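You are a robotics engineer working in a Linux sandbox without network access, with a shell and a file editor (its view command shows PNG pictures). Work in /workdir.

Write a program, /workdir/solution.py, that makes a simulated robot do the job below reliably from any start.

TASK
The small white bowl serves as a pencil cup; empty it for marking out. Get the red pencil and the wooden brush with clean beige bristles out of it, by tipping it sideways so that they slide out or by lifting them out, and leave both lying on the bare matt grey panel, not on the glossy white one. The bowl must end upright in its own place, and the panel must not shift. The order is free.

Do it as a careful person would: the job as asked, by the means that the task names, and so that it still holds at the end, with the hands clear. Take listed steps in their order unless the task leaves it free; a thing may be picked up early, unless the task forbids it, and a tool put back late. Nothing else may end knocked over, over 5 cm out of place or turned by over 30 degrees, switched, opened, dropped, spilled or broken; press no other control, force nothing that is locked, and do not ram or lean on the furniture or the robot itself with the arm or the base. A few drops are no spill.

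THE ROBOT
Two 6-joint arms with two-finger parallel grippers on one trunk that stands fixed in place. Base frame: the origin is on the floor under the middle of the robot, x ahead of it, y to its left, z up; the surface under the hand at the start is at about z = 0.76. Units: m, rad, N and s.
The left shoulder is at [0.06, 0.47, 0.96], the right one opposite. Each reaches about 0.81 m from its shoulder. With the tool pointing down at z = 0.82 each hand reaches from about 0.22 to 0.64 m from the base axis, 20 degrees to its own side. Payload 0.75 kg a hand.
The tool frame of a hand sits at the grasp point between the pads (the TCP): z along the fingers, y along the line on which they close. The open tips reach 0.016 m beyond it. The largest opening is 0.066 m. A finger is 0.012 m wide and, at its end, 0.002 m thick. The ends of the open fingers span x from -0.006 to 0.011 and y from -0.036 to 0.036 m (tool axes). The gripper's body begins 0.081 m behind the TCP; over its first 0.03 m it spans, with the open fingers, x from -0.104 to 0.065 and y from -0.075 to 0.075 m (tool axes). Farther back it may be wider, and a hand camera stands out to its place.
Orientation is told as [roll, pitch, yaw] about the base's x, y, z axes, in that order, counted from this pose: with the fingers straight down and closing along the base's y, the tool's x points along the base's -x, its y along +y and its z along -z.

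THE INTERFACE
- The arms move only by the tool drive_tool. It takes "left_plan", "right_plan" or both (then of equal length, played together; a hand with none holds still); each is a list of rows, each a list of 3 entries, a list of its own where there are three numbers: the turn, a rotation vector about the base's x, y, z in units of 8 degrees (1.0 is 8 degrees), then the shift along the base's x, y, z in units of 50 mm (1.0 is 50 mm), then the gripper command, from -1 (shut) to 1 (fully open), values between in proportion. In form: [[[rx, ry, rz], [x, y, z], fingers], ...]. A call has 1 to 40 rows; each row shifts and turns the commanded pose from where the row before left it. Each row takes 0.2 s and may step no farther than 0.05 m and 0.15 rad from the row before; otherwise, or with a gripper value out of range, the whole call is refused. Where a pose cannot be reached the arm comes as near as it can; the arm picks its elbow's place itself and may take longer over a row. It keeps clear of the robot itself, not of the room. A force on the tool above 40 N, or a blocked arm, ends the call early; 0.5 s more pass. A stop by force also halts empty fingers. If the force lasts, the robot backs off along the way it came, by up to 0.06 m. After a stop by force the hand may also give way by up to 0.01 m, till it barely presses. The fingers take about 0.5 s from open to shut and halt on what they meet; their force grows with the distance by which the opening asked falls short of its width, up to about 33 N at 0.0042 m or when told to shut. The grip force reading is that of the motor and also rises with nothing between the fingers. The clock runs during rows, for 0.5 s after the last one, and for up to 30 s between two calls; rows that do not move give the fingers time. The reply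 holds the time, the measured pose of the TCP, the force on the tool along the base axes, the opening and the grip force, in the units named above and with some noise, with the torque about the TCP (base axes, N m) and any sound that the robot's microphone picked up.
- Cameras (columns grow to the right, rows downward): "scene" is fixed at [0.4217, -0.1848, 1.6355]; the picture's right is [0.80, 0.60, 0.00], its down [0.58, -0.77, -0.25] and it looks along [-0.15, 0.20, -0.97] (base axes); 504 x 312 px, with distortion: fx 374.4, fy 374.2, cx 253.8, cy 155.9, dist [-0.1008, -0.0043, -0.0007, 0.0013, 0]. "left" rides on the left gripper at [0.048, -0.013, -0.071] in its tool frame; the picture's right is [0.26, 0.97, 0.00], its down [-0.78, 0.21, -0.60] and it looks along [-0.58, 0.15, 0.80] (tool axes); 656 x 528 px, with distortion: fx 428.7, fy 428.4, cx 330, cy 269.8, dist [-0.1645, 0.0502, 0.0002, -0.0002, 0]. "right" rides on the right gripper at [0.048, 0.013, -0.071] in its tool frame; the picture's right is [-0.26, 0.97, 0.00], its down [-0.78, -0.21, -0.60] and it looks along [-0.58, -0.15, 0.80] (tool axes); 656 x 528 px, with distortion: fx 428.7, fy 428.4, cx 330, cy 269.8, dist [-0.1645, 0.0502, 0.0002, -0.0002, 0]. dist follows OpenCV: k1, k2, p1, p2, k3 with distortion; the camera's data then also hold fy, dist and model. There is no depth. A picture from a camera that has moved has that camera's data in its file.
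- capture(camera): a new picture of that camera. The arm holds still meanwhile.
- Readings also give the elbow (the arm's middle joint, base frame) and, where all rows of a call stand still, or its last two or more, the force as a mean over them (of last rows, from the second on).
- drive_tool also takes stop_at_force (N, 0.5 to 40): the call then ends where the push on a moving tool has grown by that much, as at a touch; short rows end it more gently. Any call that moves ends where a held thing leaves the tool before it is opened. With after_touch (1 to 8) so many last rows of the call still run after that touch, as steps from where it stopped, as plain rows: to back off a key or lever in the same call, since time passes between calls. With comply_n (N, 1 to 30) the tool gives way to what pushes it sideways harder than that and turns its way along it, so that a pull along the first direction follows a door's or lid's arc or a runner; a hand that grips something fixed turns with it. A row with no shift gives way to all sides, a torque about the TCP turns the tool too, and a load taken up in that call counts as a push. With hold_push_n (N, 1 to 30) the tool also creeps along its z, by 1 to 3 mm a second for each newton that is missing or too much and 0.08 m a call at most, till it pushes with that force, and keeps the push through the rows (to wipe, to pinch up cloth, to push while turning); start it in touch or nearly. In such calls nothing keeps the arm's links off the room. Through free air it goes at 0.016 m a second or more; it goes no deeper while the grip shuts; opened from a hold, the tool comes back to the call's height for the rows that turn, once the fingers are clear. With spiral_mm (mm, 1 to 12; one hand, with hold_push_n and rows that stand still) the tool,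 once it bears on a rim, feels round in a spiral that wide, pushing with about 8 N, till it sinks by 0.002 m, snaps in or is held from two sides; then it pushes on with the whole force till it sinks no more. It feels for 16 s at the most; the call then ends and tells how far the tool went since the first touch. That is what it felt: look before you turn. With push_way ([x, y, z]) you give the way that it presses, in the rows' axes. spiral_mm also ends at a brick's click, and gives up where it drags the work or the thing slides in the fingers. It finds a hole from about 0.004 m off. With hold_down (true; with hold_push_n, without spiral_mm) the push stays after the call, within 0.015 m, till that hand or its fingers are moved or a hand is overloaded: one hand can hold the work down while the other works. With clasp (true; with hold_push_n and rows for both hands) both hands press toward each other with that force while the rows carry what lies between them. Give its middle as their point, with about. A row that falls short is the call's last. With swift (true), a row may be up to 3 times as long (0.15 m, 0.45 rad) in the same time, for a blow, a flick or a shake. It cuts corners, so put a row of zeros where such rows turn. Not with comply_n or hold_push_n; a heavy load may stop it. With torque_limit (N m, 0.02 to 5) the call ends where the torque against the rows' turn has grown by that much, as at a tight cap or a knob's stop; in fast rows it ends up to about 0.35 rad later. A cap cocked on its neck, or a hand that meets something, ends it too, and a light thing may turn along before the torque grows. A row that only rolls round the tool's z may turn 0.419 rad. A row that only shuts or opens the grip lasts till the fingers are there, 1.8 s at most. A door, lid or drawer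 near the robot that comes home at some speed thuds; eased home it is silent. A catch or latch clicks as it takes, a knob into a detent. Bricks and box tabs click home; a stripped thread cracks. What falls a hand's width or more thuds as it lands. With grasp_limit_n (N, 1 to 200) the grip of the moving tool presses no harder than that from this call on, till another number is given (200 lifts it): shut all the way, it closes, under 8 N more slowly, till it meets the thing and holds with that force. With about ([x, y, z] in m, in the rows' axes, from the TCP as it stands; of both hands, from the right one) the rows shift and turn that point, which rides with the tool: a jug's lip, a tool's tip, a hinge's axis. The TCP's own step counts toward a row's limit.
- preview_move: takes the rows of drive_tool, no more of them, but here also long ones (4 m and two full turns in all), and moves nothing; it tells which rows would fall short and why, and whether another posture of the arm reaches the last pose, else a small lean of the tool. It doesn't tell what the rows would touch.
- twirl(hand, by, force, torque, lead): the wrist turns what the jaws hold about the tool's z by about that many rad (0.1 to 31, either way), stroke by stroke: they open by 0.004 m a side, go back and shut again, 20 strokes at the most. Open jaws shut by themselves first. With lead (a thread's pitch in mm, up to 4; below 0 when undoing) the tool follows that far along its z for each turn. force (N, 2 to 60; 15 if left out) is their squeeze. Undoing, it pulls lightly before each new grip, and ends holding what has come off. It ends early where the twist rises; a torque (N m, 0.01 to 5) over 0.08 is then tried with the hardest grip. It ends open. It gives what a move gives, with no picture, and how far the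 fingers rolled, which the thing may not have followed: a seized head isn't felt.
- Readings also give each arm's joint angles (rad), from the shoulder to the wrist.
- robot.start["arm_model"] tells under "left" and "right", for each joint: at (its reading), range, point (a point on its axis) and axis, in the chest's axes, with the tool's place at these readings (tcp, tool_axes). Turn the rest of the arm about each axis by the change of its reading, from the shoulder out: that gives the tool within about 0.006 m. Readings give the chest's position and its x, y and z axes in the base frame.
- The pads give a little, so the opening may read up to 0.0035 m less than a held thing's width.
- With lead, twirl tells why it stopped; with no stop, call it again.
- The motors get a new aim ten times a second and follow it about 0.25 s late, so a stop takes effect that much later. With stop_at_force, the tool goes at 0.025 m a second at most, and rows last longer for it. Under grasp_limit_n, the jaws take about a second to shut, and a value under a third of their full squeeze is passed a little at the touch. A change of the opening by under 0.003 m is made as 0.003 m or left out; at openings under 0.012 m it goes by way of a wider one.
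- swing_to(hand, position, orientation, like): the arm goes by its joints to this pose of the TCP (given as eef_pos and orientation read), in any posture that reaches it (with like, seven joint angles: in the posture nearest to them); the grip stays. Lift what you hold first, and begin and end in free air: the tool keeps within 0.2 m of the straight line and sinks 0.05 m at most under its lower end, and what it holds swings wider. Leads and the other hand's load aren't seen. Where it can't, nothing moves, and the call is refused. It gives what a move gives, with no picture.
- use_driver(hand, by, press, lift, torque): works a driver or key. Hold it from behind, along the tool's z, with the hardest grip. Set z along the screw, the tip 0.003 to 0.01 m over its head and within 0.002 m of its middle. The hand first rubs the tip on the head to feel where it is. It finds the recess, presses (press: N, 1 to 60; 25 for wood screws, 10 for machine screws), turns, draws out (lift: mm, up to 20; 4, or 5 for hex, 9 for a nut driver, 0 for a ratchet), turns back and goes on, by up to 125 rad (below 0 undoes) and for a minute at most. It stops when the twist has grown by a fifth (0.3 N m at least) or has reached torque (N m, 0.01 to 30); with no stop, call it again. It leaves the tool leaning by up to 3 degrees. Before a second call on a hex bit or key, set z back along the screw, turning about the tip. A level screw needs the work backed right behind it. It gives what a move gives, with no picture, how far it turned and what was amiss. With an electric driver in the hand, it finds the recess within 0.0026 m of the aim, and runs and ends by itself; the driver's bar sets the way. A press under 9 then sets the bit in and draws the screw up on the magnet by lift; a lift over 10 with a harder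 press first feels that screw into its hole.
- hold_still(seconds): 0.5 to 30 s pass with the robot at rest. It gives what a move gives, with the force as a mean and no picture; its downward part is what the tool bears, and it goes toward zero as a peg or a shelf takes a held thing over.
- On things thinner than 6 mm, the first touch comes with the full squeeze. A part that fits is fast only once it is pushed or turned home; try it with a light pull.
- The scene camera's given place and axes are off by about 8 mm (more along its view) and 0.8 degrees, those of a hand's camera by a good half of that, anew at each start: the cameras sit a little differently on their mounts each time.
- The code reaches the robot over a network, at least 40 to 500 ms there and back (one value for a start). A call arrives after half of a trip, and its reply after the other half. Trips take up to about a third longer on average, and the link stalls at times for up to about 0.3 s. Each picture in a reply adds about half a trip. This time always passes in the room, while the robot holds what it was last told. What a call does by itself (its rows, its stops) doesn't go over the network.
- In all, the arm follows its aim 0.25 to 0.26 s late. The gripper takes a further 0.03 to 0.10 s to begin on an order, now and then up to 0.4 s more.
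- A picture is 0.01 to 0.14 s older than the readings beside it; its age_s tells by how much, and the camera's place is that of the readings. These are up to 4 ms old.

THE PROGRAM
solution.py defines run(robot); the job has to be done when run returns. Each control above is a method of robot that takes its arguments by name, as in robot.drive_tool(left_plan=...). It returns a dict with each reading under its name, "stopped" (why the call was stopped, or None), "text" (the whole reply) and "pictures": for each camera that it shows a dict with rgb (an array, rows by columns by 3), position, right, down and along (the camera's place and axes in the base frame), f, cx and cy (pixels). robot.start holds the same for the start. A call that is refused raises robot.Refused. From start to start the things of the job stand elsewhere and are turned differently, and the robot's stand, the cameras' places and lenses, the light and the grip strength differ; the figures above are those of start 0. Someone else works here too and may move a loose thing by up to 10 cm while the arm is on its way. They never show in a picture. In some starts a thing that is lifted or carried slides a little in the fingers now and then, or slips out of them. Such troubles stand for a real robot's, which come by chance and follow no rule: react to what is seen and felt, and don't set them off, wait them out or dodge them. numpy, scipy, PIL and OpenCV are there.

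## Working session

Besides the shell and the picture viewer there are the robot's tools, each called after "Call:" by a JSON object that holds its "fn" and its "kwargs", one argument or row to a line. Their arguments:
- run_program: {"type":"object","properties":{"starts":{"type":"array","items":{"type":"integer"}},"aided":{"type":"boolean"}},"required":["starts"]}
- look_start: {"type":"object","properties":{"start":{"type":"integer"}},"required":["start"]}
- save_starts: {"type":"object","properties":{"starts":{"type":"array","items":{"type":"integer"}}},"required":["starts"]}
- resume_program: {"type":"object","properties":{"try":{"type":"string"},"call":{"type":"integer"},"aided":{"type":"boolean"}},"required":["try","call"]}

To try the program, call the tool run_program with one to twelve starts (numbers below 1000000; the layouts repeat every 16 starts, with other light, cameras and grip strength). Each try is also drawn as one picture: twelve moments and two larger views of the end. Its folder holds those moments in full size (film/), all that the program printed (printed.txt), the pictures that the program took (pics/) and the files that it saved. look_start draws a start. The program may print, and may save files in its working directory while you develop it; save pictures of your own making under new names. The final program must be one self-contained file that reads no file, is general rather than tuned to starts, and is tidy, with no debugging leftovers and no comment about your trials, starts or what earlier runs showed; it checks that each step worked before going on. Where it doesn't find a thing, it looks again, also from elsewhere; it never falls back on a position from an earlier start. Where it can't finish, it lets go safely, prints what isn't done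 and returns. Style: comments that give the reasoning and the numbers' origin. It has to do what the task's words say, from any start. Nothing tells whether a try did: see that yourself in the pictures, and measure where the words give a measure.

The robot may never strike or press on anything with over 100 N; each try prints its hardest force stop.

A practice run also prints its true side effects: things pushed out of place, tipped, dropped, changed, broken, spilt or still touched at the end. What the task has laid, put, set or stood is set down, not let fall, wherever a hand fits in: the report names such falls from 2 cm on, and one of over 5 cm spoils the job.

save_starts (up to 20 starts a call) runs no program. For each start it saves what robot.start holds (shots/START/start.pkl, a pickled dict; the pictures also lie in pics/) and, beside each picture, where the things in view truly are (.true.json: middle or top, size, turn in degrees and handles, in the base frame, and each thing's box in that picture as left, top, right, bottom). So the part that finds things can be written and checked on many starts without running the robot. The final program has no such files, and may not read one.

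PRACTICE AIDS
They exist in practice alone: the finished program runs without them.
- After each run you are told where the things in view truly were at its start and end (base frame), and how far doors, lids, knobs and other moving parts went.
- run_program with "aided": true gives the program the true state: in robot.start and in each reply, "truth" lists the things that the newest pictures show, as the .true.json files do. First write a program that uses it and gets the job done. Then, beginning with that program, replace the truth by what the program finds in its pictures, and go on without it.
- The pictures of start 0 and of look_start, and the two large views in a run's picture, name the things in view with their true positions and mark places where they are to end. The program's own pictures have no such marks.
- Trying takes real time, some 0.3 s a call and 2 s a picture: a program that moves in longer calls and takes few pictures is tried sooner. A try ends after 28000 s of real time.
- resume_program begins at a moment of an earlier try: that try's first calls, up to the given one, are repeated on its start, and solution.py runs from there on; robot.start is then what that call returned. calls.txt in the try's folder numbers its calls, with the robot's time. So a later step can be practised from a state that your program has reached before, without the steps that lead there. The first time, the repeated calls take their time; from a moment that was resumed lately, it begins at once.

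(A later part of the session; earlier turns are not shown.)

Call:
{"fn": "run_program", "kwargs": {
  "starts": [72,73,74,75,76,77,78,79,80,81,82,83]
}}

```text
start 72: the program ran to its end; ended at 114 s after 63 calls; force stops 0; side effects: none; picture: runs/030_start72/film.png
truly, at the start (base frame, m): pencil middle [0.435, 0.149, 0.81], turned -90.0 degrees; bare panel top [0.352, -0.099, 0.768], turned 150.0 degrees; paint brush middle [0.46, 0.149, 0.809], turned -93.0 degrees; bare panel middle [0.352, -0.099, 0.764], turned 152.0 degrees; small bowl middle [0.45, 0.11, 0.786], turned -90.0 degrees; unpainted slat middle [0.58, 0.35, 0.764], turned -89.0 degrees; unpainted slat middle [0.586, 0.398, 0.764], turned -90.0 degrees; painted board middle [0.655, -0.064, 0.764], turned -91.0 degrees; red-tipped slat middle [0.677, -0.132, 0.772], turned -92.0 degrees; blue-dabbed slat middle [0.681, -0.105, 0.772], turned -91.0 degrees; unpainted slat middle [0.58, 0.446, 0.764], turned -87.0 degrees; red-streaked slat middle [0.682, -0.072, 0.772], turned -92.0 degrees; pink-and-green slat middle [0.682, -0.038, 0.772], turned -90.0 degrees; paper sheet middle [0.65, -0.25, 0.76], its own corners [[0.502, -0.145, 0.76], [0.502, -0.355, 0.761], [0.798, -0.355, 0.761], [0.799, -0.145, 0.76]], 100% lying open; glued panel middle [0.657, -0.243, 0.764], turned -88.0 degrees; red-blotched slat middle [0.682, -0.009, 0.772], turned -88.0 degrees
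truly, at the end (base frame, m): pencil middle [0.364, -0.107, 0.772], turned -98.0 degrees; bare panel top [0.352, -0.099, 0.768], turned 151.0 degrees; paint brush middle [0.321, -0.081, 0.772], turned -102.0 degrees; veined round pebble middle [0.491, -0.54, 0.767], turned 66.0 degrees; small long pebble middle [0.5, -0.528, 0.766], turned -166.0 degrees; round pebble middle [0.5, -0.556, 0.769], turned -29.0 degrees; chipped pebble middle [0.506, -0.54, 0.768], turned 111.0 degrees; small veined angular pebble middle [0.515, -0.53, 0.767], turned 22.0 degrees; speckled round pebble middle [0.5, -0.573, 0.767], turned -142.0 degrees; small veined round pebble middle [0.499, -0.587, 0.767], turned -80.0 degrees; large angular pebble middle [0.529, -0.541, 0.771], turned -136.0 degrees; veined angular pebble middle [0.519, -0.564, 0.767], turned 40.0 degrees; speckled long pebble middle [0.512, -0.579, 0.766], turned 34.0 degrees; speckled round pebble middle [0.5, -0.605, 0.767], turned 147.0 degrees; speckled round pebble middle [0.515, -0.594, 0.77], turned -163.0 degrees; round pebble middle [0.495, -0.624, 0.77], turned 125.0 degrees
The pencil lies on the grey panel.
The brush lies on the grey panel.

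start 73: the program ran to its end; ended at 111 s after 63 calls; force stops 0; side effects: none; picture: runs/030_start73/film.png
truly, at the start (base frame, m): pencil middle [0.435, 0.149, 0.81], turned -90.0 degrees; bare panel top [0.353, -0.082, 0.768], turned -1.0 degrees; paint brush middle [0.46, 0.149, 0.809], turned -93.0 degrees; bare panel middle [0.353, -0.082, 0.764], turned 1.0 degrees; small bowl middle [0.45, 0.11, 0.786], turned -90.0 degrees; unpainted slat middle [0.58, 0.35, 0.764], turned -89.0 degrees; unpainted slat middle [0.586, 0.398, 0.764], turned -90.0 degrees; unpainted slat middle [0.58, 0.446, 0.764], turned -87.0 degrees; unpainted slat middle [0.586, 0.494, 0.764], turned -90.0 degrees; painted board middle [0.655, -0.064, 0.764], turned -91.0 degrees; unpainted slat middle [0.58, 0.542, 0.764], turned -91.0 degrees; red-tipped slat middle [0.677, -0.132, 0.772], turned -92.0 degrees; lid middle [0.78, 0.25, 0.806], turned -90.0 degrees; blue-dabbed slat middle [0.681, -0.105, 0.772], turned -91.0 degrees; red-streaked slat middle [0.682, -0.072, 0.772], turned -92.0 degrees; pink-and-green slat middle [0.682, -0.038, 0.772], turned -90.0 degrees
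truly, at the end (base frame, m): pencil middle [0.31, -0.082, 0.772], turned -72.0 degrees; bare panel top [0.353, -0.082, 0.768], turned -1.0 degrees; paint brush middle [0.375, -0.081, 0.772], turned -64.0 degrees; veined round pebble middle [0.491, -0.54, 0.767], turned 66.0 degrees; small long pebble middle [0.5, -0.528, 0.766], turned -166.0 degrees; round pebble middle [0.5, -0.556, 0.769], turned -29.0 degrees; chipped pebble middle [0.506, -0.54, 0.768], turned 111.0 degrees; small veined angular pebble middle [0.515, -0.53, 0.767], turned 22.0 degrees; speckled round pebble middle [0.5, -0.573, 0.767], turned -142.0 degrees; small veined round pebble middle [0.499, -0.587, 0.767], turned -80.0 degrees; large angular pebble middle [0.529, -0.541, 0.771], turned -136.0 degrees; veined angular pebble middle [0.519, -0.564, 0.767], turned 40.0 degrees; speckled long pebble middle [0.512, -0.579, 0.766], turned 34.0 degrees; speckled round pebble middle [0.5, -0.605, 0.767], turned 147.0 degrees; speckled round pebble middle [0.515, -0.594, 0.77], turned -163.0 degrees; round pebble middle [0.495, -0.624, 0.77], turned 125.0 degrees
The pencil lies on the grey panel.
The brush lies on the grey panel.

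start 74: the program ran to its end; ended at 101 s after 63 calls; force stops 0; side effects: none; picture: runs/030_start74/film.png
truly, at the start (base frame, m): pencil middle [0.435, 0.099, 0.81], turned -90.0 degrees; bare panel top [0.429, -0.172, 0.768], turned -158.0 degrees; paint brush middle [0.46, 0.099, 0.809], turned -93.0 degrees; small bowl middle [0.45, 0.06, 0.786], turned -90.0 degrees; bare panel middle [0.429, -0.172, 0.764], turned -156.0 degrees; unpainted slat middle [0.58, 0.3, 0.764], turned -89.0 degrees; unpainted slat middle [0.586, 0.348, 0.764], turned -90.0 degrees; painted board middle [0.655, -0.114, 0.764], turned -91.0 degrees; red-tipped slat middle [0.677, -0.182, 0.772], turned -92.0 degrees; red-streaked slat middle [0.682, -0.122, 0.772], turned -92.0 degrees; blue-dabbed slat middle [0.681, -0.155, 0.772], turned -91.0 degrees; pink-and-green slat middle [0.682, -0.089, 0.772], turned -90.0 degrees; unpainted slat middle [0.58, 0.396, 0.764], turned -87.0 degrees
truly, at the end (base frame, m): pencil middle [0.413, -0.188, 0.772], turned -92.0 degrees; bare panel top [0.429, -0.172, 0.768], turned -158.0 degrees; paint brush middle [0.453, -0.169, 0.772], turned -89.0 degrees; veined round pebble middle [0.491, -0.59, 0.767], turned 66.0 degrees; chipped pebble middle [0.506, -0.59, 0.768], turned 111.0 degrees; round pebble middle [0.5, -0.606, 0.769], turned -29.0 degrees; small veined angular pebble middle [0.515, -0.58, 0.767], turned 22.0 degrees; glue brush middle [0.54, -0.463, 0.764], turned 38.0 degrees; speckled round pebble middle [0.499, -0.623, 0.767], turned -142.0 degrees; large angular pebble middle [0.529, -0.591, 0.771], turned -136.0 degrees; veined angular pebble middle [0.518, -0.614, 0.767], turned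 40.0 degrees; small veined round pebble middle [0.499, -0.637, 0.767], turned -80.0 degrees; speckled long pebble middle [0.512, -0.629, 0.766], turned 34.0 degrees; unpainted slat middle [0.58, 0.492, 0.764], turned -91.0 degrees; long pebble middle [0.552, -0.58, 0.767], turned 14.0 degrees; speckled round pebble middle [0.515, -0.644, 0.77], turned -163.0 degrees
The pencil lies on the grey panel.
The brush lies on the grey panel.

start 75: the program ran to its end; ended at 118 s after 83 calls; force stops 0; side effects: none; picture: runs/030_start75/film.png
truly, at the start (base frame, m): pencil middle [0.435, 0.049, 0.81], turned -90.0 degrees; bare panel top [0.418, -0.232, 0.768], turned -72.0 degrees; paint brush middle [0.46, 0.049, 0.809], turned -93.0 degrees; bare panel middle [0.418, -0.232, 0.764], turned -70.0 degrees; small bowl middle [0.45, 0.01, 0.786], turned -90.0 degrees; painted board middle [0.655, -0.164, 0.764], turned -91.0 degrees; red-tipped slat middle [0.677, -0.232, 0.772], turned -92.0 degrees; blue-dabbed slat middle [0.681, -0.205, 0.772], turned -91.0 degrees; unpainted slat middle [0.58, 0.25, 0.764], turned -89.0 degrees; red-streaked slat middle [0.682, -0.172, 0.772], turned -92.0 degrees; pink-and-green slat middle [0.682, -0.139, 0.772], turned -90.0 degrees; paper sheet middle [0.65, -0.35, 0.76], its own corners [[0.501, -0.245, 0.76], [0.501, -0.455, 0.761], [0.798, -0.455, 0.761], [0.798, -0.245, 0.76]], 100% lying open; glued panel middle [0.657, -0.343, 0.764], turned -88.0 degrees; red-blotched slat middle [0.682, -0.109, 0.772], turned -88.0 degrees; unpainted slat middle [0.586, 0.298, 0.764], turned -90.0 degrees; glue brush middle [0.54, -0.513, 0.764], turned 38.0 degrees
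truly, at the end (base frame, m): pencil middle [0.405, -0.202, 0.772], turned -139.0 degrees; bare panel top [0.418, -0.232, 0.768], turned -72.0 degrees; paint brush middle [0.422, -0.243, 0.772], turned -142.0 degrees; glue brush middle [0.54, -0.513, 0.764], turned 38.0 degrees; veined round pebble middle [0.491, -0.64, 0.767], turned 66.0 degrees; chipped pebble middle [0.506, -0.64, 0.768], turned 111.0 degrees; small veined angular pebble middle [0.515, -0.63, 0.767], turned 22.0 degrees; bare panel middle [0.418, -0.232, 0.764], turned -70.0 degrees; round pebble middle [0.5, -0.656, 0.769], turned -29.0 degrees; unpainted slat middle [0.58, 0.442, 0.764], turned -91.0 degrees; large angular pebble middle [0.529, -0.641, 0.771], turned -136.0 degrees; unpainted slat middle [0.586, 0.394, 0.764], turned -90.0 degrees; veined angular pebble middle [0.518, -0.664, 0.767], turned 40.0 degrees; long pebble middle [0.552, -0.63, 0.767], turned 14.0 degrees; unpainted slat middle [0.58, 0.346, 0.764], turned -87.0 degrees; angular pebble middle [0.546, -0.65, 0.768], turned 112.0 degrees
The pencil lies on the grey panel.
The brush lies on the grey panel.

start 76: the program ran to its end; ended at 132 s after 75 calls; force stops 0; side effects: none; picture: runs/030_start76/film.png
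truly, at the start (base frame, m): pencil middle [0.435, 0.099, 0.81], turned -90.0 degrees; bare panel top [0.389, -0.119, 0.768], turned -6.0 degrees; paint brush middle [0.46, 0.099, 0.809], turned -93.0 degrees; bare panel middle [0.389, -0.119, 0.764], turned -4.0 degrees; small bowl middle [0.45, 0.06, 0.786], turned -90.0 degrees; unpainted slat middle [0.58, 0.3, 0.764], turned -89.0 degrees; unpainted slat middle [0.586, 0.348, 0.764], turned -90.0 degrees; unpainted slat middle [0.58, 0.396, 0.764], turned -87.0 degrees; painted board middle [0.655, -0.114, 0.764], turned -91.0 degrees; pink-and-green slat middle [0.682, -0.088, 0.772], turned -90.0 degrees; red-streaked slat middle [0.682, -0.122, 0.772], turned -92.0 degrees; unpainted slat middle [0.586, 0.444, 0.764], turned -90.0 degrees; red-blotched slat middle [0.682, -0.059, 0.772], turned -88.0 degrees; blue-dabbed slat middle [0.681, -0.155, 0.772], turned -91.0 degrees; red-tipped slat middle [0.677, -0.182, 0.772], turned -92.0 degrees; paper sheet middle [0.65, -0.3, 0.76], its own corners [[0.502, -0.195, 0.76], [0.502, -0.405, 0.761], [0.798, -0.405, 0.761], [0.799, -0.195, 0.76]], 100% lying open
truly, at the end (base frame, m): pencil middle [0.416, -0.119, 0.772], turned -115.0 degrees; bare panel top [0.389, -0.119, 0.768], turned -6.0 degrees; paint brush middle [0.34, -0.114, 0.772], turned -95.0 degrees; veined round pebble middle [0.491, -0.59, 0.767], turned 66.0 degrees; chipped pebble middle [0.506, -0.59, 0.768], turned 111.0 degrees; round pebble middle [0.5, -0.606, 0.769], turned -29.0 degrees; small veined angular pebble middle [0.515, -0.58, 0.767], turned 22.0 degrees; glue brush middle [0.54, -0.463, 0.764], turned 38.0 degrees; speckled round pebble middle [0.5, -0.623, 0.767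], turned -142.0 degrees; large angular pebble middle [0.529, -0.591, 0.771], turned -136.0 degrees; veined angular pebble middle [0.519, -0.614, 0.767], turned 40.0 degrees; small veined round pebble middle [0.499, -0.637, 0.767], turned -80.0 degrees; speckled long pebble middle [0.512, -0.629, 0.766], turned 34.0 degrees; long pebble middle [0.552, -0.58, 0.767], turned 14.0 degrees; speckled round pebble middle [0.515, -0.644, 0.77], turned -163.0 degrees; angular pebble middle [0.537, -0.615, 0.769], turned -60.0 degrees
The pencil lies on the grey panel.
The brush lies on the grey panel.

start 77: the program ran to its end; ended at 108 s after 63 calls; force stops 0; side effects: none; picture: runs/030_start77/film.png
truly, at the start (base frame, m): pencil middle [0.435, 0.049, 0.81], turned -90.0 degrees; bare panel top [0.393, -0.167, 0.768], turned 72.0 degrees; paint brush middle [0.46, 0.049, 0.809], turned -93.0 degrees; bare panel middle [0.393, -0.167, 0.764], turned 74.0 degrees; small bowl middle [0.45, 0.01, 0.786], turned -90.0 degrees; painted board middle [0.655, -0.164, 0.764], turned -91.0 degrees; red-streaked slat middle [0.682, -0.172, 0.772], turned -92.0 degrees; blue-dabbed slat middle [0.681, -0.205, 0.772], turned -91.0 degrees; red-tipped slat middle [0.677, -0.232, 0.772], turned -92.0 degrees; pink-and-green slat middle [0.682, -0.139, 0.772], turned -90.0 degrees; red-blotched slat middle [0.682, -0.109, 0.772], turned -88.0 degrees; paper sheet middle [0.65, -0.35, 0.76], its own corners [[0.501, -0.245, 0.76], [0.501, -0.455, 0.761], [0.798, -0.455, 0.761], [0.798, -0.245, 0.76]], 100% lying open; glued panel middle [0.657, -0.343, 0.764], turned -88.0 degrees; unpainted slat middle [0.58, 0.25, 0.764], turned -89.0 degrees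; unpainted slat middle [0.586, 0.298, 0.764], turned -90.0 degrees; glue brush middle [0.54, -0.513, 0.764], turned 38.0 degrees
truly, at the end (base frame, m): pencil middle [0.389, -0.194, 0.772], turned -176.0 degrees; bare panel top [0.393, -0.167, 0.768], turned 72.0 degrees; paint brush middle [0.404, -0.142, 0.772], turned -174.0 degrees; glue brush middle [0.54, -0.513, 0.764], turned 38.0 degrees; veined round pebble middle [0.491, -0.64, 0.767], turned 66.0 degrees; chipped pebble middle [0.506, -0.64, 0.768], turned 111.0 degrees; small veined angular pebble middle [0.515, -0.63, 0.767], turned 22.0 degrees; unpainted slat middle [0.58, 0.442, 0.764], turned -91.0 degrees; round pebble middle [0.5, -0.656, 0.769], turned -29.0 degrees; large angular pebble middle [0.529, -0.641, 0.771], turned -136.0 degrees; speckled round pebble middle [0.499, -0.673, 0.767], turned -142.0 degrees; unpainted slat middle [0.586, 0.394, 0.764], turned -90.0 degrees; veined angular pebble middle [0.518, -0.664, 0.767], turned 40.0 degrees; unpainted slat middle [0.58, 0.346, 0.764], turned -87.0 degrees; long pebble middle [0.552, -0.63, 0.767], turned 14.0 degrees; speckled long pebble middle [0.512, -0.679, 0.766], turned 34.0 degrees
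The pencil lies on the grey panel.
The brush lies on the grey panel.

start 78: the program ran to its end; ended at 111 s after 63 calls; force stops 0; side effects: none; picture: runs/030_start78/film.png
truly, at the start (base frame, m): pencil middle [0.435, 0.049, 0.81], turned -90.0 degrees; bare panel top [0.412, -0.176, 0.768], turned 10.0 degrees; paint brush middle [0.46, 0.049, 0.809], turned -93.0 degrees; small bowl middle [0.45, 0.01, 0.786], turned -90.0 degrees; bare panel middle [0.412, -0.176, 0.764], turned 12.0 degrees; unpainted slat middle [0.58, 0.25, 0.764], turned -89.0 degrees; unpainted slat middle [0.586, 0.298, 0.764], turned -90.0 degrees; painted board middle [0.655, -0.164, 0.764], turned -91.0 degrees; unpainted slat middle [0.58, 0.346, 0.764], turned -87.0 degrees; red-tipped slat middle [0.677, -0.232, 0.772], turned -92.0 degrees; blue-dabbed slat middle [0.681, -0.205, 0.772], turned -91.0 degrees; red-streaked slat middle [0.682, -0.172, 0.772], turned -92.0 degrees; pink-and-green slat middle [0.682, -0.139, 0.772], turned -90.0 degrees; paper sheet middle [0.65, -0.35, 0.76], its own corners [[0.501, -0.245, 0.76], [0.501, -0.455, 0.761], [0.798, -0.455, 0.761], [0.798, -0.245, 0.76]], 100% lying open; glued panel middle [0.657, -0.343, 0.764], turned -88.0 degrees; red-blotched slat middle [0.682, -0.109, 0.772], turned -88.0 degrees
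truly, at the end (base frame, m): pencil middle [0.387, -0.178, 0.772], turned -96.0 degrees; bare panel top [0.412, -0.176, 0.768], turned 10.0 degrees; paint brush middle [0.44, -0.167, 0.772], turned -96.0 degrees; glue brush middle [0.54, -0.513, 0.764], turned 38.0 degrees; veined round pebble middle [0.491, -0.64, 0.767], turned 66.0 degrees; chipped pebble middle [0.506, -0.64, 0.768], turned 111.0 degrees; small veined angular pebble middle [0.515, -0.63, 0.767], turned 22.0 degrees; round pebble middle [0.5, -0.656, 0.769], turned -29.0 degrees; unpainted slat middle [0.58, 0.442, 0.764], turned -91.0 degrees; large angular pebble middle [0.529, -0.641, 0.771], turned -136.0 degrees; speckled round pebble middle [0.499, -0.673, 0.767], turned -142.0 degrees; unpainted slat middle [0.586, 0.394, 0.764], turned -90.0 degrees; veined angular pebble middle [0.518, -0.664, 0.767], turned 40.0 degrees; long pebble middle [0.552, -0.63, 0.767], turned 14.0 degrees; unpainted slat middle [0.58, 0.346, 0.764], turned -87.0 degrees; angular pebble middle [0.537, -0.665, 0.769], turned -60.0 degrees
The pencil lies on the grey panel.
The brush lies on the grey panel.

start 79: the program ran to its end; ended at 186 s after 122 calls; force stops 0; side effects: none; picture: runs/030_start79/film.png
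truly, at the start (base frame, m): pencil middle [0.435, 0.149, 0.81], turned -90.0 degrees; bare panel top [0.415, -0.138, 0.768], turned 33.0 degrees; paint brush middle [0.46, 0.149, 0.809], turned -93.0 degrees; small bowl middle [0.45, 0.11, 0.786], turned -90.0 degrees; bare panel middle [0.415, -0.138, 0.764], turned 35.0 degrees; unpainted slat middle [0.58, 0.35, 0.764], turned -89.0 degrees; unpainted slat middle [0.586, 0.398, 0.764], turned -90.0 degrees; unpainted slat middle [0.58, 0.446, 0.764], turned -87.0 degrees; paper sheet middle [0.65, -0.25, 0.76], its own corners [[0.501, -0.145, 0.76], [0.501, -0.355, 0.761], [0.798, -0.355, 0.761], [0.798, -0.145, 0.76]], 100% lying open; glued panel middle [0.657, -0.243, 0.764], turned -88.0 degrees; red-tipped slat middle [0.677, -0.132, 0.772], turned -92.0 degrees; painted board middle [0.655, -0.064, 0.764], turned -91.0 degrees; glue brush middle [0.54, -0.413, 0.764], turned 38.0 degrees; blue-dabbed slat middle [0.681, -0.105, 0.772], turned -91.0 degrees; red-blotched slat middle [0.682, -0.009, 0.772], turned -88.0 degrees; red-streaked slat middle [0.682, -0.072, 0.772], turned -92.0 degrees
truly, at the end (base frame, m): pencil middle [0.392, -0.159, 0.772], turned -76.0 degrees; bare panel top [0.415, -0.138, 0.768], turned 33.0 degrees; paint brush middle [0.433, -0.123, 0.772], turned -76.0 degrees; veined round pebble middle [0.491, -0.54, 0.767], turned 66.0 degrees; small long pebble middle [0.5, -0.528, 0.766], turned -166.0 degrees; round pebble middle [0.5, -0.556, 0.769], turned -29.0 degrees; chipped pebble middle [0.506, -0.54, 0.768], turned 111.0 degrees; small veined angular pebble middle [0.515, -0.53, 0.767], turned 22.0 degrees; speckled round pebble middle [0.499, -0.573, 0.767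], turned -142.0 degrees; small veined round pebble middle [0.499, -0.587, 0.767], turned -80.0 degrees; large angular pebble middle [0.529, -0.541, 0.771], turned -136.0 degrees; veined angular pebble middle [0.518, -0.564, 0.767], turned 40.0 degrees; speckled long pebble middle [0.512, -0.579, 0.766], turned 34.0 degrees; speckled round pebble middle [0.5, -0.605, 0.767], turned 147.0 degrees; speckled round pebble middle [0.515, -0.594, 0.77], turned -163.0 degrees; round pebble middle [0.495, -0.624, 0.77], turned 125.0 degrees
The pencil lies on the grey panel.
The brush lies on the grey panel.

start 80: the program ran to its end; ended at 193 s after 110 calls; force stops 0; side effects: none; picture: runs/030_start80/film.png
truly, at the start (base frame, m): pencil middle [0.435, 0.149, 0.81], turned -90.0 degrees; bare panel top [0.348, -0.121, 0.768], turned -72.0 degrees; paint brush middle [0.46, 0.149, 0.809], turned -93.0 degrees; bare panel middle [0.348, -0.121, 0.764], turned -70.0 degrees; small bowl middle [0.45, 0.11, 0.786], turned -90.0 degrees; painted board middle [0.655, -0.064, 0.764], turned -91.0 degrees; red-tipped slat middle [0.677, -0.132, 0.772], turned -92.0 degrees; blue-dabbed slat middle [0.681, -0.105, 0.772], turned -91.0 degrees; red-streaked slat middle [0.682, -0.072, 0.772], turned -92.0 degrees; pink-and-green slat middle [0.682, -0.039, 0.772], turned -90.0 degrees; red-blotched slat middle [0.682, -0.009, 0.772], turned -88.0 degrees; paper sheet middle [0.65, -0.25, 0.76], its own corners [[0.501, -0.145, 0.76], [0.501, -0.355, 0.761], [0.798, -0.355, 0.761], [0.798, -0.145, 0.76]], 100% lying open; glued panel middle [0.657, -0.243, 0.764], turned -88.0 degrees; unpainted slat middle [0.58, 0.35, 0.764], turned -89.0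 degrees; unpainted slat middle [0.586, 0.398, 0.764], turned -90.0 degrees; glue brush middle [0.54, -0.413, 0.764], turned 38.0 degrees
truly, at the end (base frame, m): pencil middle [0.355, -0.14, 0.772], turned 176.0 degrees; bare panel top [0.348, -0.121, 0.768], turned -72.0 degrees; paint brush middle [0.343, -0.094, 0.772], turned -10.0 degrees; veined round pebble middle [0.491, -0.54, 0.767], turned 66.0 degrees; small long pebble middle [0.5, -0.528, 0.766], turned -166.0 degrees; round pebble middle [0.5, -0.556, 0.769], turned -29.0 degrees; chipped pebble middle [0.506, -0.54, 0.768], turned 111.0 degrees; small veined angular pebble middle [0.515, -0.53, 0.767], turned 22.0 degrees; speckled round pebble middle [0.499, -0.573, 0.767], turned -142.0 degrees; small veined round pebble middle [0.499, -0.587, 0.767], turned -80.0 degrees; large angular pebble middle [0.529, -0.541, 0.771], turned -136.0 degrees; veined angular pebble middle [0.518, -0.564, 0.767], turned 40.0 degrees; speckled long pebble middle [0.512, -0.579, 0.766], turned 34.0 degrees; speckled round pebble middle [0.5, -0.605, 0.767], turned 147.0 degrees; speckled round pebble middle [0.515, -0.594, 0.77], turned -163.0 degrees; round pebble middle [0.495, -0.624, 0.77], turned 125.0 degrees
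Setback: the pencil is no longer under the hand
The pencil lies on the grey panel.
The brush lies on the grey panel.

start 81: the program ran to its end; ended at 105 s after 63 calls; force stops 0; side effects: none; picture: runs/030_start81/film.png
truly, at the start (base frame, m): pencil middle [0.435, 0.049, 0.81], turned -90.0 degrees; bare panel top [0.393, -0.197, 0.768], turned 155.0 degrees; paint brush middle [0.46, 0.049, 0.809], turned -93.0 degrees; bare panel middle [0.393, -0.197, 0.764], turned 157.0 degrees; small bowl middle [0.45, 0.01, 0.786], turned -90.0 degrees; painted board middle [0.655, -0.164, 0.764], turned -91.0 degrees; red-streaked slat middle [0.682, -0.172, 0.772], turned -92.0 degrees; pink-and-green slat middle [0.682, -0.139, 0.772], turned -90.0 degrees; blue-dabbed slat middle [0.681, -0.205, 0.772], turned -91.0 degrees; red-tipped slat middle [0.677, -0.232, 0.772], turned -92.0 degrees; red-blotched slat middle [0.682, -0.109, 0.772], turned -88.0 degrees; unpainted slat middle [0.58, 0.25, 0.764], turned -89.0 degrees; paper sheet middle [0.65, -0.35, 0.76], its own corners [[0.501, -0.245, 0.76], [0.501, -0.455, 0.761], [0.798, -0.455, 0.761], [0.798, -0.245, 0.76]], 100% lying open; glued panel middle [0.657, -0.343, 0.764], turned -88.0 degrees; unpainted slat middle [0.586, 0.298, 0.764], turned -90.0 degrees; unpainted slat middle [0.58, 0.346, 0.764], turned -87.0 degrees
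truly, at the end (base frame, m): pencil middle [0.361, -0.182, 0.772], turned -134.0 degrees; bare panel top [0.393, -0.197, 0.768], turned 155.0 degrees; paint brush middle [0.416, -0.201, 0.772], turned -134.0 degrees; glue brush middle [0.54, -0.513, 0.764], turned 38.0 degrees; veined round pebble middle [0.491, -0.64, 0.767], turned 66.0 degrees; chipped pebble middle [0.506, -0.64, 0.768], turned 111.0 degrees; small veined angular pebble middle [0.515, -0.63, 0.767], turned 22.0 degrees; unpainted slat middle [0.58, 0.442, 0.764], turned -91.0 degrees; round pebble middle [0.5, -0.656, 0.769], turned -29.0 degrees; large angular pebble middle [0.529, -0.641, 0.771], turned -136.0 degrees; unpainted slat middle [0.586, 0.394, 0.764], turned -90.0 degrees; veined angular pebble middle [0.518, -0.664, 0.767], turned 40.0 degrees; bare panel middle [0.393, -0.197, 0.764], turned 157.0 degrees; unpainted slat middle [0.58, 0.346, 0.764], turned -87.0 degrees; long pebble middle [0.552, -0.63, 0.767], turned 14.0 degrees; angular pebble middle [0.546, -0.65, 0.768], turned 112.0 degrees
The pencil lies on the grey panel.
The brush lies on the grey panel.

start 82: the program ran to its end; ended at 108 s after 63 calls; force stops 0; side effects: none; picture: runs/030_start82/film.png
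truly, at the start (base frame, m): pencil middle [0.485, 0.049, 0.81], turned -90.0 degrees; bare panel top [0.465, -0.208, 0.768], turned -109.0 degrees; paint brush middle [0.51, 0.049, 0.809], turned -93.0 degrees; bare panel middle [0.465, -0.208, 0.764], turned -107.0 degrees; small bowl middle [0.5, 0.01, 0.786], turned -90.0 degrees; glue brush middle [0.59, -0.513, 0.764], turned 38.0 degrees; paper sheet middle [0.7, -0.35, 0.76], its own corners [[0.551, -0.245, 0.76], [0.551, -0.455, 0.761], [0.848, -0.455, 0.761], [0.848, -0.245, 0.76]], 100% lying open; glued panel middle [0.707, -0.343, 0.764], turned -88.0 degrees; red-tipped slat middle [0.727, -0.232, 0.772], turned -92.0 degrees; blue-dabbed slat middle [0.731, -0.205, 0.772], turned -91.0 degrees; painted board middle [0.705, -0.164, 0.764], turned -91.0 degrees; unpainted slat middle [0.63, 0.25, 0.764], turned -89.0 degrees; red-streaked slat middle [0.732, -0.172, 0.772], turned -92.0 degrees; unpainted slat middle [0.636, 0.298, 0.764], turned -90.0 degrees; pink-and-green slat middle [0.732, -0.139, 0.772], turned -90.0 degrees; unpainted slat middle [0.63, 0.346, 0.764], turned -87.0 degrees
truly, at the end (base frame, m): pencil middle [0.455, -0.25, 0.772], turned 177.0 degrees; bare panel top [0.465, -0.208, 0.768], turned -109.0 degrees; paint brush middle [0.475, -0.194, 0.772], turned -173.0 degrees; veined round pebble middle [0.541, -0.64, 0.767], turned 66.0 degrees; glue brush middle [0.59, -0.513, 0.764], turned 38.0 degrees; chipped pebble middle [0.556, -0.64, 0.768], turned 111.0 degrees; small veined angular pebble middle [0.565, -0.63, 0.767], turned 22.0 degrees; bare panel middle [0.465, -0.208, 0.764], turned -107.0 degrees; round pebble middle [0.55, -0.656, 0.769], turned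 -29.0 degrees; unpainted slat middle [0.63, 0.442, 0.764], turned -91.0 degrees; speckled round pebble middle [0.549, -0.673, 0.767], turned -142.0 degrees; large angular pebble middle [0.579, -0.641, 0.771], turned -136.0 degrees; veined angular pebble middle [0.568, -0.664, 0.767], turned 40.0 degrees; unpainted slat middle [0.636, 0.394, 0.764], turned -90.0 degrees; speckled long pebble middle [0.562, -0.68, 0.766], turned 34.0 degrees; long pebble middle [0.602, -0.63, 0.767], turned 14.0 degrees
The pencil lies on the grey panel.
The brush lies on the grey panel.

start 83: the program ran to its end; ended at 100 s after 63 calls; force stops 0; side effects: none; picture: runs/030_start83/film.png
truly, at the start (base frame, m): pencil middle [0.435, 0.049, 0.81], turned -90.0 degrees; bare panel top [0.321, -0.201, 0.768], turned -102.0 degrees; paint brush middle [0.46, 0.049, 0.809], turned -93.0 degrees; bare panel middle [0.321, -0.201, 0.764], turned -100.0 degrees; small bowl middle [0.45, 0.01, 0.786], turned -90.0 degrees; painted board middle [0.655, -0.164, 0.764], turned -91.0 degrees; red-tipped slat middle [0.677, -0.232, 0.772], turned -92.0 degrees; blue-dabbed slat middle [0.681, -0.205, 0.772], turned -91.0 degrees; red-streaked slat middle [0.682, -0.172, 0.772], turned -92.0 degrees; pink-and-green slat middle [0.682, -0.139, 0.772], turned -90.0 degrees; red-blotched slat middle [0.682, -0.109, 0.772], turned -88.0 degrees; unpainted slat middle [0.58, 0.25, 0.764], turned -89.0 degrees; paper sheet middle [0.65, -0.35, 0.76], its own corners [[0.501, -0.245, 0.76], [0.501, -0.455, 0.761], [0.798, -0.455, 0.761], [0.798, -0.245, 0.76]], 100% lying open; glued panel middle [0.657, -0.343, 0.764], turned -88.0 degrees; unpainted slat middle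 [0.586, 0.298, 0.764], turned -90.0 degrees; glue brush middle [0.54, -0.513, 0.764], turned 38.0 degrees
truly, at the end (base frame, m): pencil middle [0.317, -0.23, 0.772], turned -170.0 degrees; bare panel top [0.321, -0.201, 0.768], turned -102.0 degrees; paint brush middle [0.328, -0.185, 0.772], turned -171.0 degrees; glue brush middle [0.54, -0.513, 0.764], turned 38.0 degrees; veined round pebble middle [0.491, -0.64, 0.767], turned 66.0 degrees; chipped pebble middle [0.506, -0.64, 0.768], turned 111.0 degrees; small veined angular pebble middle [0.515, -0.63, 0.767], turned 22.0 degrees; round pebble middle [0.5, -0.656, 0.769], turned -29.0 degrees; unpainted slat middle [0.58, 0.442, 0.764], turned -91.0 degrees; bare panel middle [0.321, -0.201, 0.764], turned -100.0 degrees; large angular pebble middle [0.529, -0.641, 0.771], turned -136.0 degrees; speckled round pebble middle [0.499, -0.673, 0.767], turned -142.0 degrees; unpainted slat middle [0.586, 0.394, 0.764], turned -90.0 degrees; veined angular pebble middle [0.518, -0.664, 0.767], turned 40.0 degrees; long pebble middle [0.552, -0.63, 0.767], turned 14.0 degrees; speckled long pebble middle [0.512, -0.679, 0.766], turned 34.0 degrees
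The pencil lies on the grey panel.
The brush lies on the grey panel.
```

```bash
cd /workdir && cmp solution.py dev/final_v2.py && echo same && wc solution.py && ls runs | tail -20 && cat dev/endcheck.py
```

```text
same
 1285  8493 66264 solution.py
028_start69
028_start7
028_start999999
029_start16
029_start56
029_start69
029_start7
029_start999999
030_start72
030_start73
030_start74
030_start75
030_start76
030_start77
030_start78
030_start79
030_start80
030_start81
030_start82
030_start83
"""Independent check of a finished try from its first and last scene pictures.
Bowl and panel shift by sub-pixel template matching of their outlines; montage of both crops."""
import sys, glob, json, os
import numpy as np, cv2
from PIL import Image, ImageDraw
sys.path.insert(0, '/workdir')
import solution as S

def load(p):
    d = json.load(open(p[:-4] + '.json')); d['rgb'] = np.array(Image.open(p).convert('RGB')); return d

def rim_fit(pic, guess):
    # radial edge of the greyness map, circle fit on the rim plane
    g = pic.warm - 0.5 * pic.yellow
    ang = np.linspace(0, 2*np.pi, 90, endpoint=False); r = np.arange(0.045, 0.075, 0.0005)
    c = guess.copy()
    for _ in range(3):
        pts = c + r[None, :, None] * np.stack([np.cos(ang), np.sin(ang), 0*ang], -1)[:, None]
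        v = pic.sample(g, pts, 0.0)
        from scipy import ndimage
        d = -ndimage.gaussian_filter1d(v, 2, axis=1, order=1)
        e = pts[np.arange(len(ang)), d.argmax(1)]
        from scipy.optimize import least_squares
        f = least_squares(lambda x: np.linalg.norm(e[:, :2] - x[:2], axis=1) - x[2], np.r_[c[:2], 0.059], loss='cauchy', f_scale=0.001)
        c = np.r_[f.x[:2], c[2]]
    return c, f.x[2]

tiles = []
for run in sys.argv[2:]:
    sc = sorted(glob.glob(run + '/pics/*_scene.png'))
    a, b = load(sc[1]), load(sc[-1])
    A, B = S.Picture(a), S.Picture(b)
    b0, b1 = S.find_bowl(A), S.find_bowl(B)
    p0, p1 = S.find_panel(A), S.find_panel(B)
    if b0 is None or b1 is None or p0 is None or p1 is None:
        print(run, 'not all seen', b0, b1, p0, p1)
        c = np.array([0.38, 0.0, 0.77])
    else:
        (c0, r0), (c1, r1) = rim_fit(A, b0), rim_fit(B, b1)
        print(os.path.basename(run), 'bowl shift %.1f mm' % (1000*np.linalg.norm(c1-c0)), 'radius %.1f -> %.1f' % (1000*r0, 1000*r1), 'scene pics', len(sc)-1)
        c = (b1 + p1.middle) / 2
    u, v = B.project(c).astype(int)
    row = []
    for d in (a, b):
        im = np.pad(d['rgb'], ((120,120),(120,120),(0,0)))[v+120-100:v+120+100, u+120-100:u+120+100]
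        row.append(cv2.resize(im, (260, 260), interpolation=cv2.INTER_CUBIC))
    t = Image.fromarray(np.hstack(row)); ImageDraw.Draw(t).text((4, 4), os.path.basename(run), fill=(255, 255, 0))
    tiles.append(np.array(t))
while len(tiles) % 3: tiles.append(np.zeros_like(tiles[0]))
Image.fromarray(np.vstack([np.hstack(tiles[i:i+3]) for i in range(0, len(tiles), 3)])).save(sys.argv[1])
```

```bash
cd /workdir && python dev/endcheck.py view/end030.png runs/030_start*
```

```text
030_start72 bowl shift 0.7 mm radius 61.4 -> 61.2 scene pics 3
030_start73 bowl shift 0.4 mm radius 61.2 -> 61.2 scene pics 3
030_start74 bowl shift 0.4 mm radius 58.9 -> 59.3 scene pics 3
030_start75 bowl shift 0.0 mm radius 61.1 -> 61.3 scene pics 3
030_start76 bowl shift 0.1 mm radius 60.7 -> 60.7 scene pics 3
030_start77 bowl shift 0.9 mm radius 61.1 -> 61.0 scene pics 3
030_start78 bowl shift 0.3 mm radius 60.8 -> 61.0 scene pics 3
030_start79 bowl shift 0.7 mm radius 60.8 -> 61.0 scene pics 5
030_start80 bowl shift 0.7 mm radius 61.2 -> 61.1 scene pics 5
030_start81 bowl shift 0.4 mm radius 60.9 -> 61.1 scene pics 3
030_start82 bowl shift 0.2 mm radius 60.5 -> 60.6 scene pics 3
030_start83 bowl shift 0.2 mm radius 60.5 -> 60.6 scene pics 3
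```

View /workdir/view/end030.png

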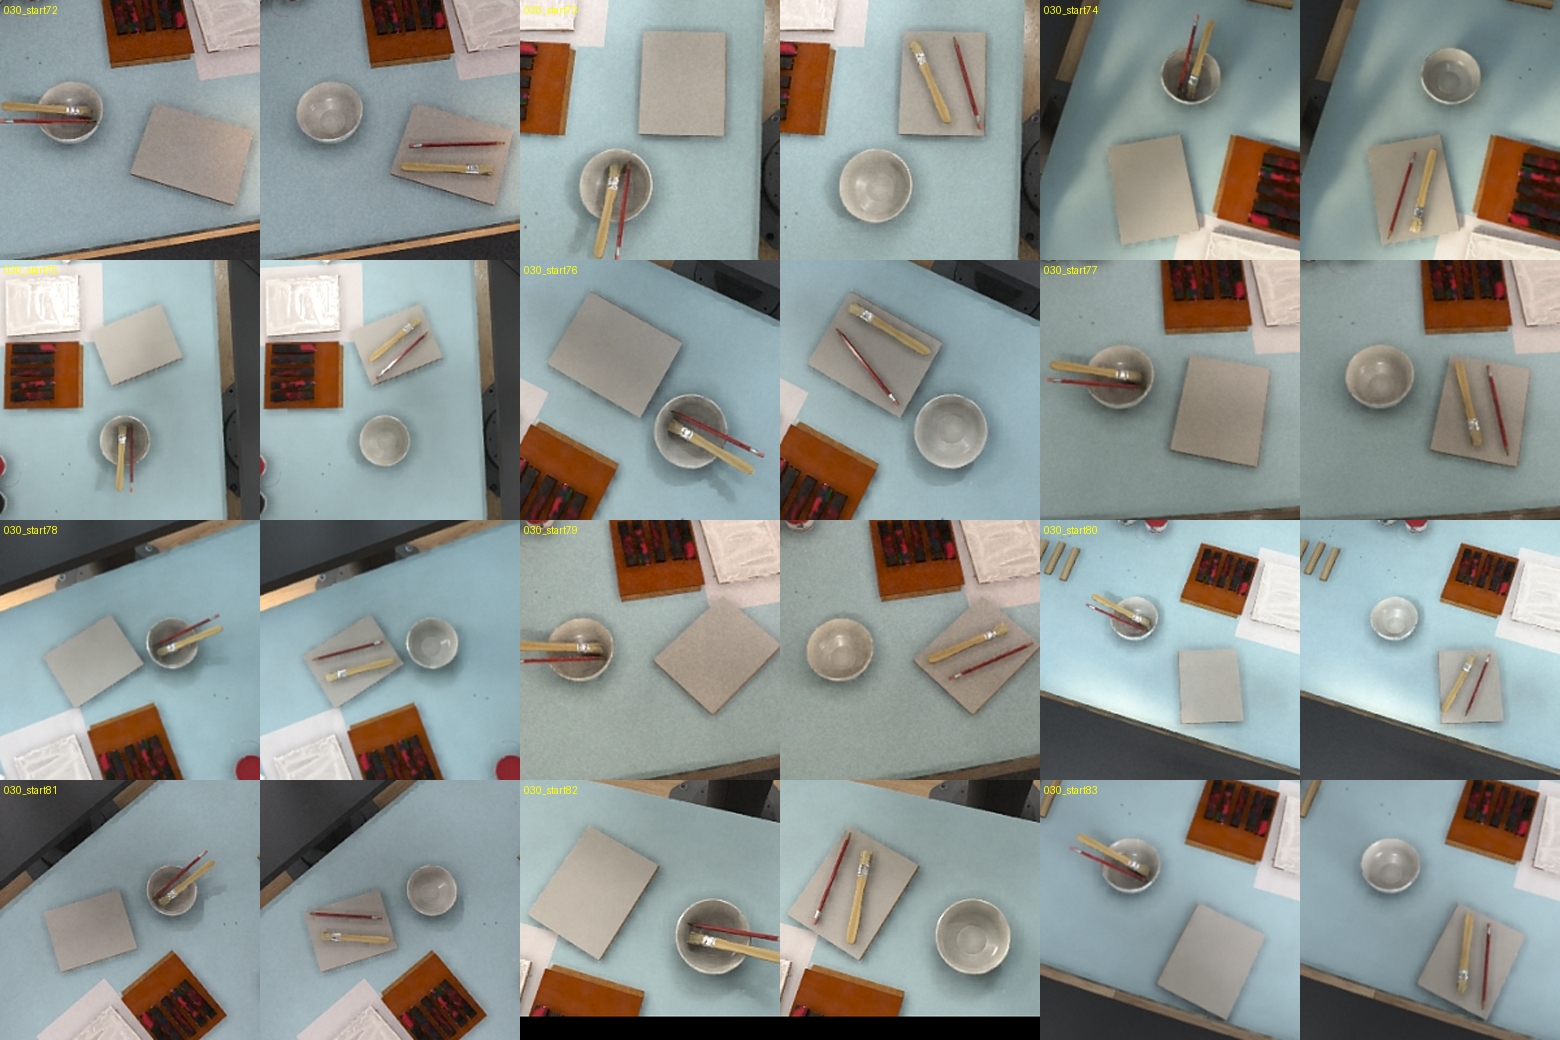

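```bash
cd /workdir && cat runs/030_start80/printed.txt; ls runs/030_start80 runs/030_start80/pics | head -80; cat runs/030_start80/calls.txt | cut -c1-150 | head -100
```

```text
Setback: the pencil is no longer under the hand
The pencil lies on the grey panel.
The brush lies on the grey panel.
runs/030_start80:
calls.txt
film
film.png
pics
printed.txt
solution.py

runs/030_start80/pics:
000_left.json
000_left.png
000_right.json
000_right.png
000_scene.json
000_scene.png
006_scene.json
006_scene.png
009_left.json
009_left.png
011_left.json
011_left.png
014_left.json
014_left.png
016_left.json
016_left.png
018_left.json
018_left.png
021_left.json
021_left.png
023_left.json
023_left.png
046_scene.json
046_scene.png
049_left.json
049_left.png
051_left.json
051_left.png
054_left.json
054_left.png
056_left.json
056_left.png
059_left.json
059_left.png
061_left.json
061_left.png
082_scene.json
082_scene.png
085_right.json
085_right.png
087_right.json
087_right.png
089_right.json
089_right.png
092_right.json
092_right.png
094_right.json
094_right.png
096_right.json
096_right.png
098_right.json
098_right.png
102_scene.json
102_scene.png
104_right.json
104_right.png
107_right.json
107_right.png
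109_right.json
109_right.png
111_right.json
111_right.png
113_right.json
113_right.png
116_right.json
116_right.png
136_scene.json
136_scene.png
1 2.9 s drive_tool
2 3.9 s swing_to
3 7.7 s drive_tool
4 8.6 s swing_to
5 8.8 s capture
6 18.1 s drive_tool
7 18.3 s capture
8 19.5 s drive_tool
9 19.7 s capture
10 24.5 s drive_tool
11 24.7 s capture
12 26.2 s drive_tool
13 26.5 s capture
14 28.2 s drive_tool
15 28.4 s capture
16 32.0 s drive_tool
17 32.2 s capture
18 33.9 s drive_tool
19 34.1 s capture
20 35.5 s drive_tool
21 37.0 s drive_tool
22 38.6 s drive_tool
23 40.0 s drive_tool
24 41.1 s drive_tool
25 43.2 s drive_tool
26 49.8 s drive_tool
27 52.1 s drive_tool
28 53.6 s drive_tool
29 55.2 s drive_tool
30 56.5 s drive_tool
31 58.1 s drive_tool
32 59.2 s drive_tool
33 61.1 s drive_tool
34 62.7 s drive_tool
35 67.3 s drive_tool
36 67.5 s capture
37 74.7 s drive_tool
38 74.9 s capture
39 78.2 s drive_tool
40 78.5 s capture
41 80.1 s drive_tool
42 80.3 s capture
43 82.0 s drive_tool
44 82.2 s capture
45 85.3 s drive_tool
46 85.5 s capture
47 87.3 s drive_tool
48 87.6 s capture
49 89.0 s drive_tool
50 90.5 s drive_tool
51 92.0 s drive_tool
52 93.5 s drive_tool
53 94.6 s drive_tool
54 96.9 s drive_tool
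55 100.7 s drive_tool
56 103.1 s drive_tool
57 104.6 s drive_tool
58 106.3 s drive_tool
59 107.6 s drive_tool
60 108.8 s drive_tool
61 110.9 s drive_tool
62 112.6 s drive_tool
63 116.6 s drive_tool
64 116.9 s capture
65 123.6 s drive_tool
66 123.8 s capture
67 125.1 s drive_tool
68 125.3 s capture
69 128.7 s drive_tool
70 128.9 s capture
71 130.2 s drive_tool
72 130.4 s capture
73 132.2 s drive_tool
74 132.4 s capture
75 134.9 s drive_tool
76 135.1 s capture
77 136.8 s drive_tool
78 137.0 s capture
79 139.1 s drive_tool
80 143.4 s drive_tool
81 143.6 s capture
82 149.9 s drive_tool
83 150.1 s capture
84 153.4 s drive_tool
85 153.7 s capture
86 155.0 s drive_tool
87 155.2 s capture
88 157.1 s drive_tool
89 157.3 s capture
90 159.9 s drive_tool
91 160.2 s capture
92 161.9 s drive_tool
93 162.1 s capture
94 163.4 s drive_tool
95 165.0 s drive_tool
96 166.5 s drive_tool
97 167.8 s drive_tool
98 168.9 s drive_tool
99 171.4 s drive_tool
100 176.3 s drive_tool
```

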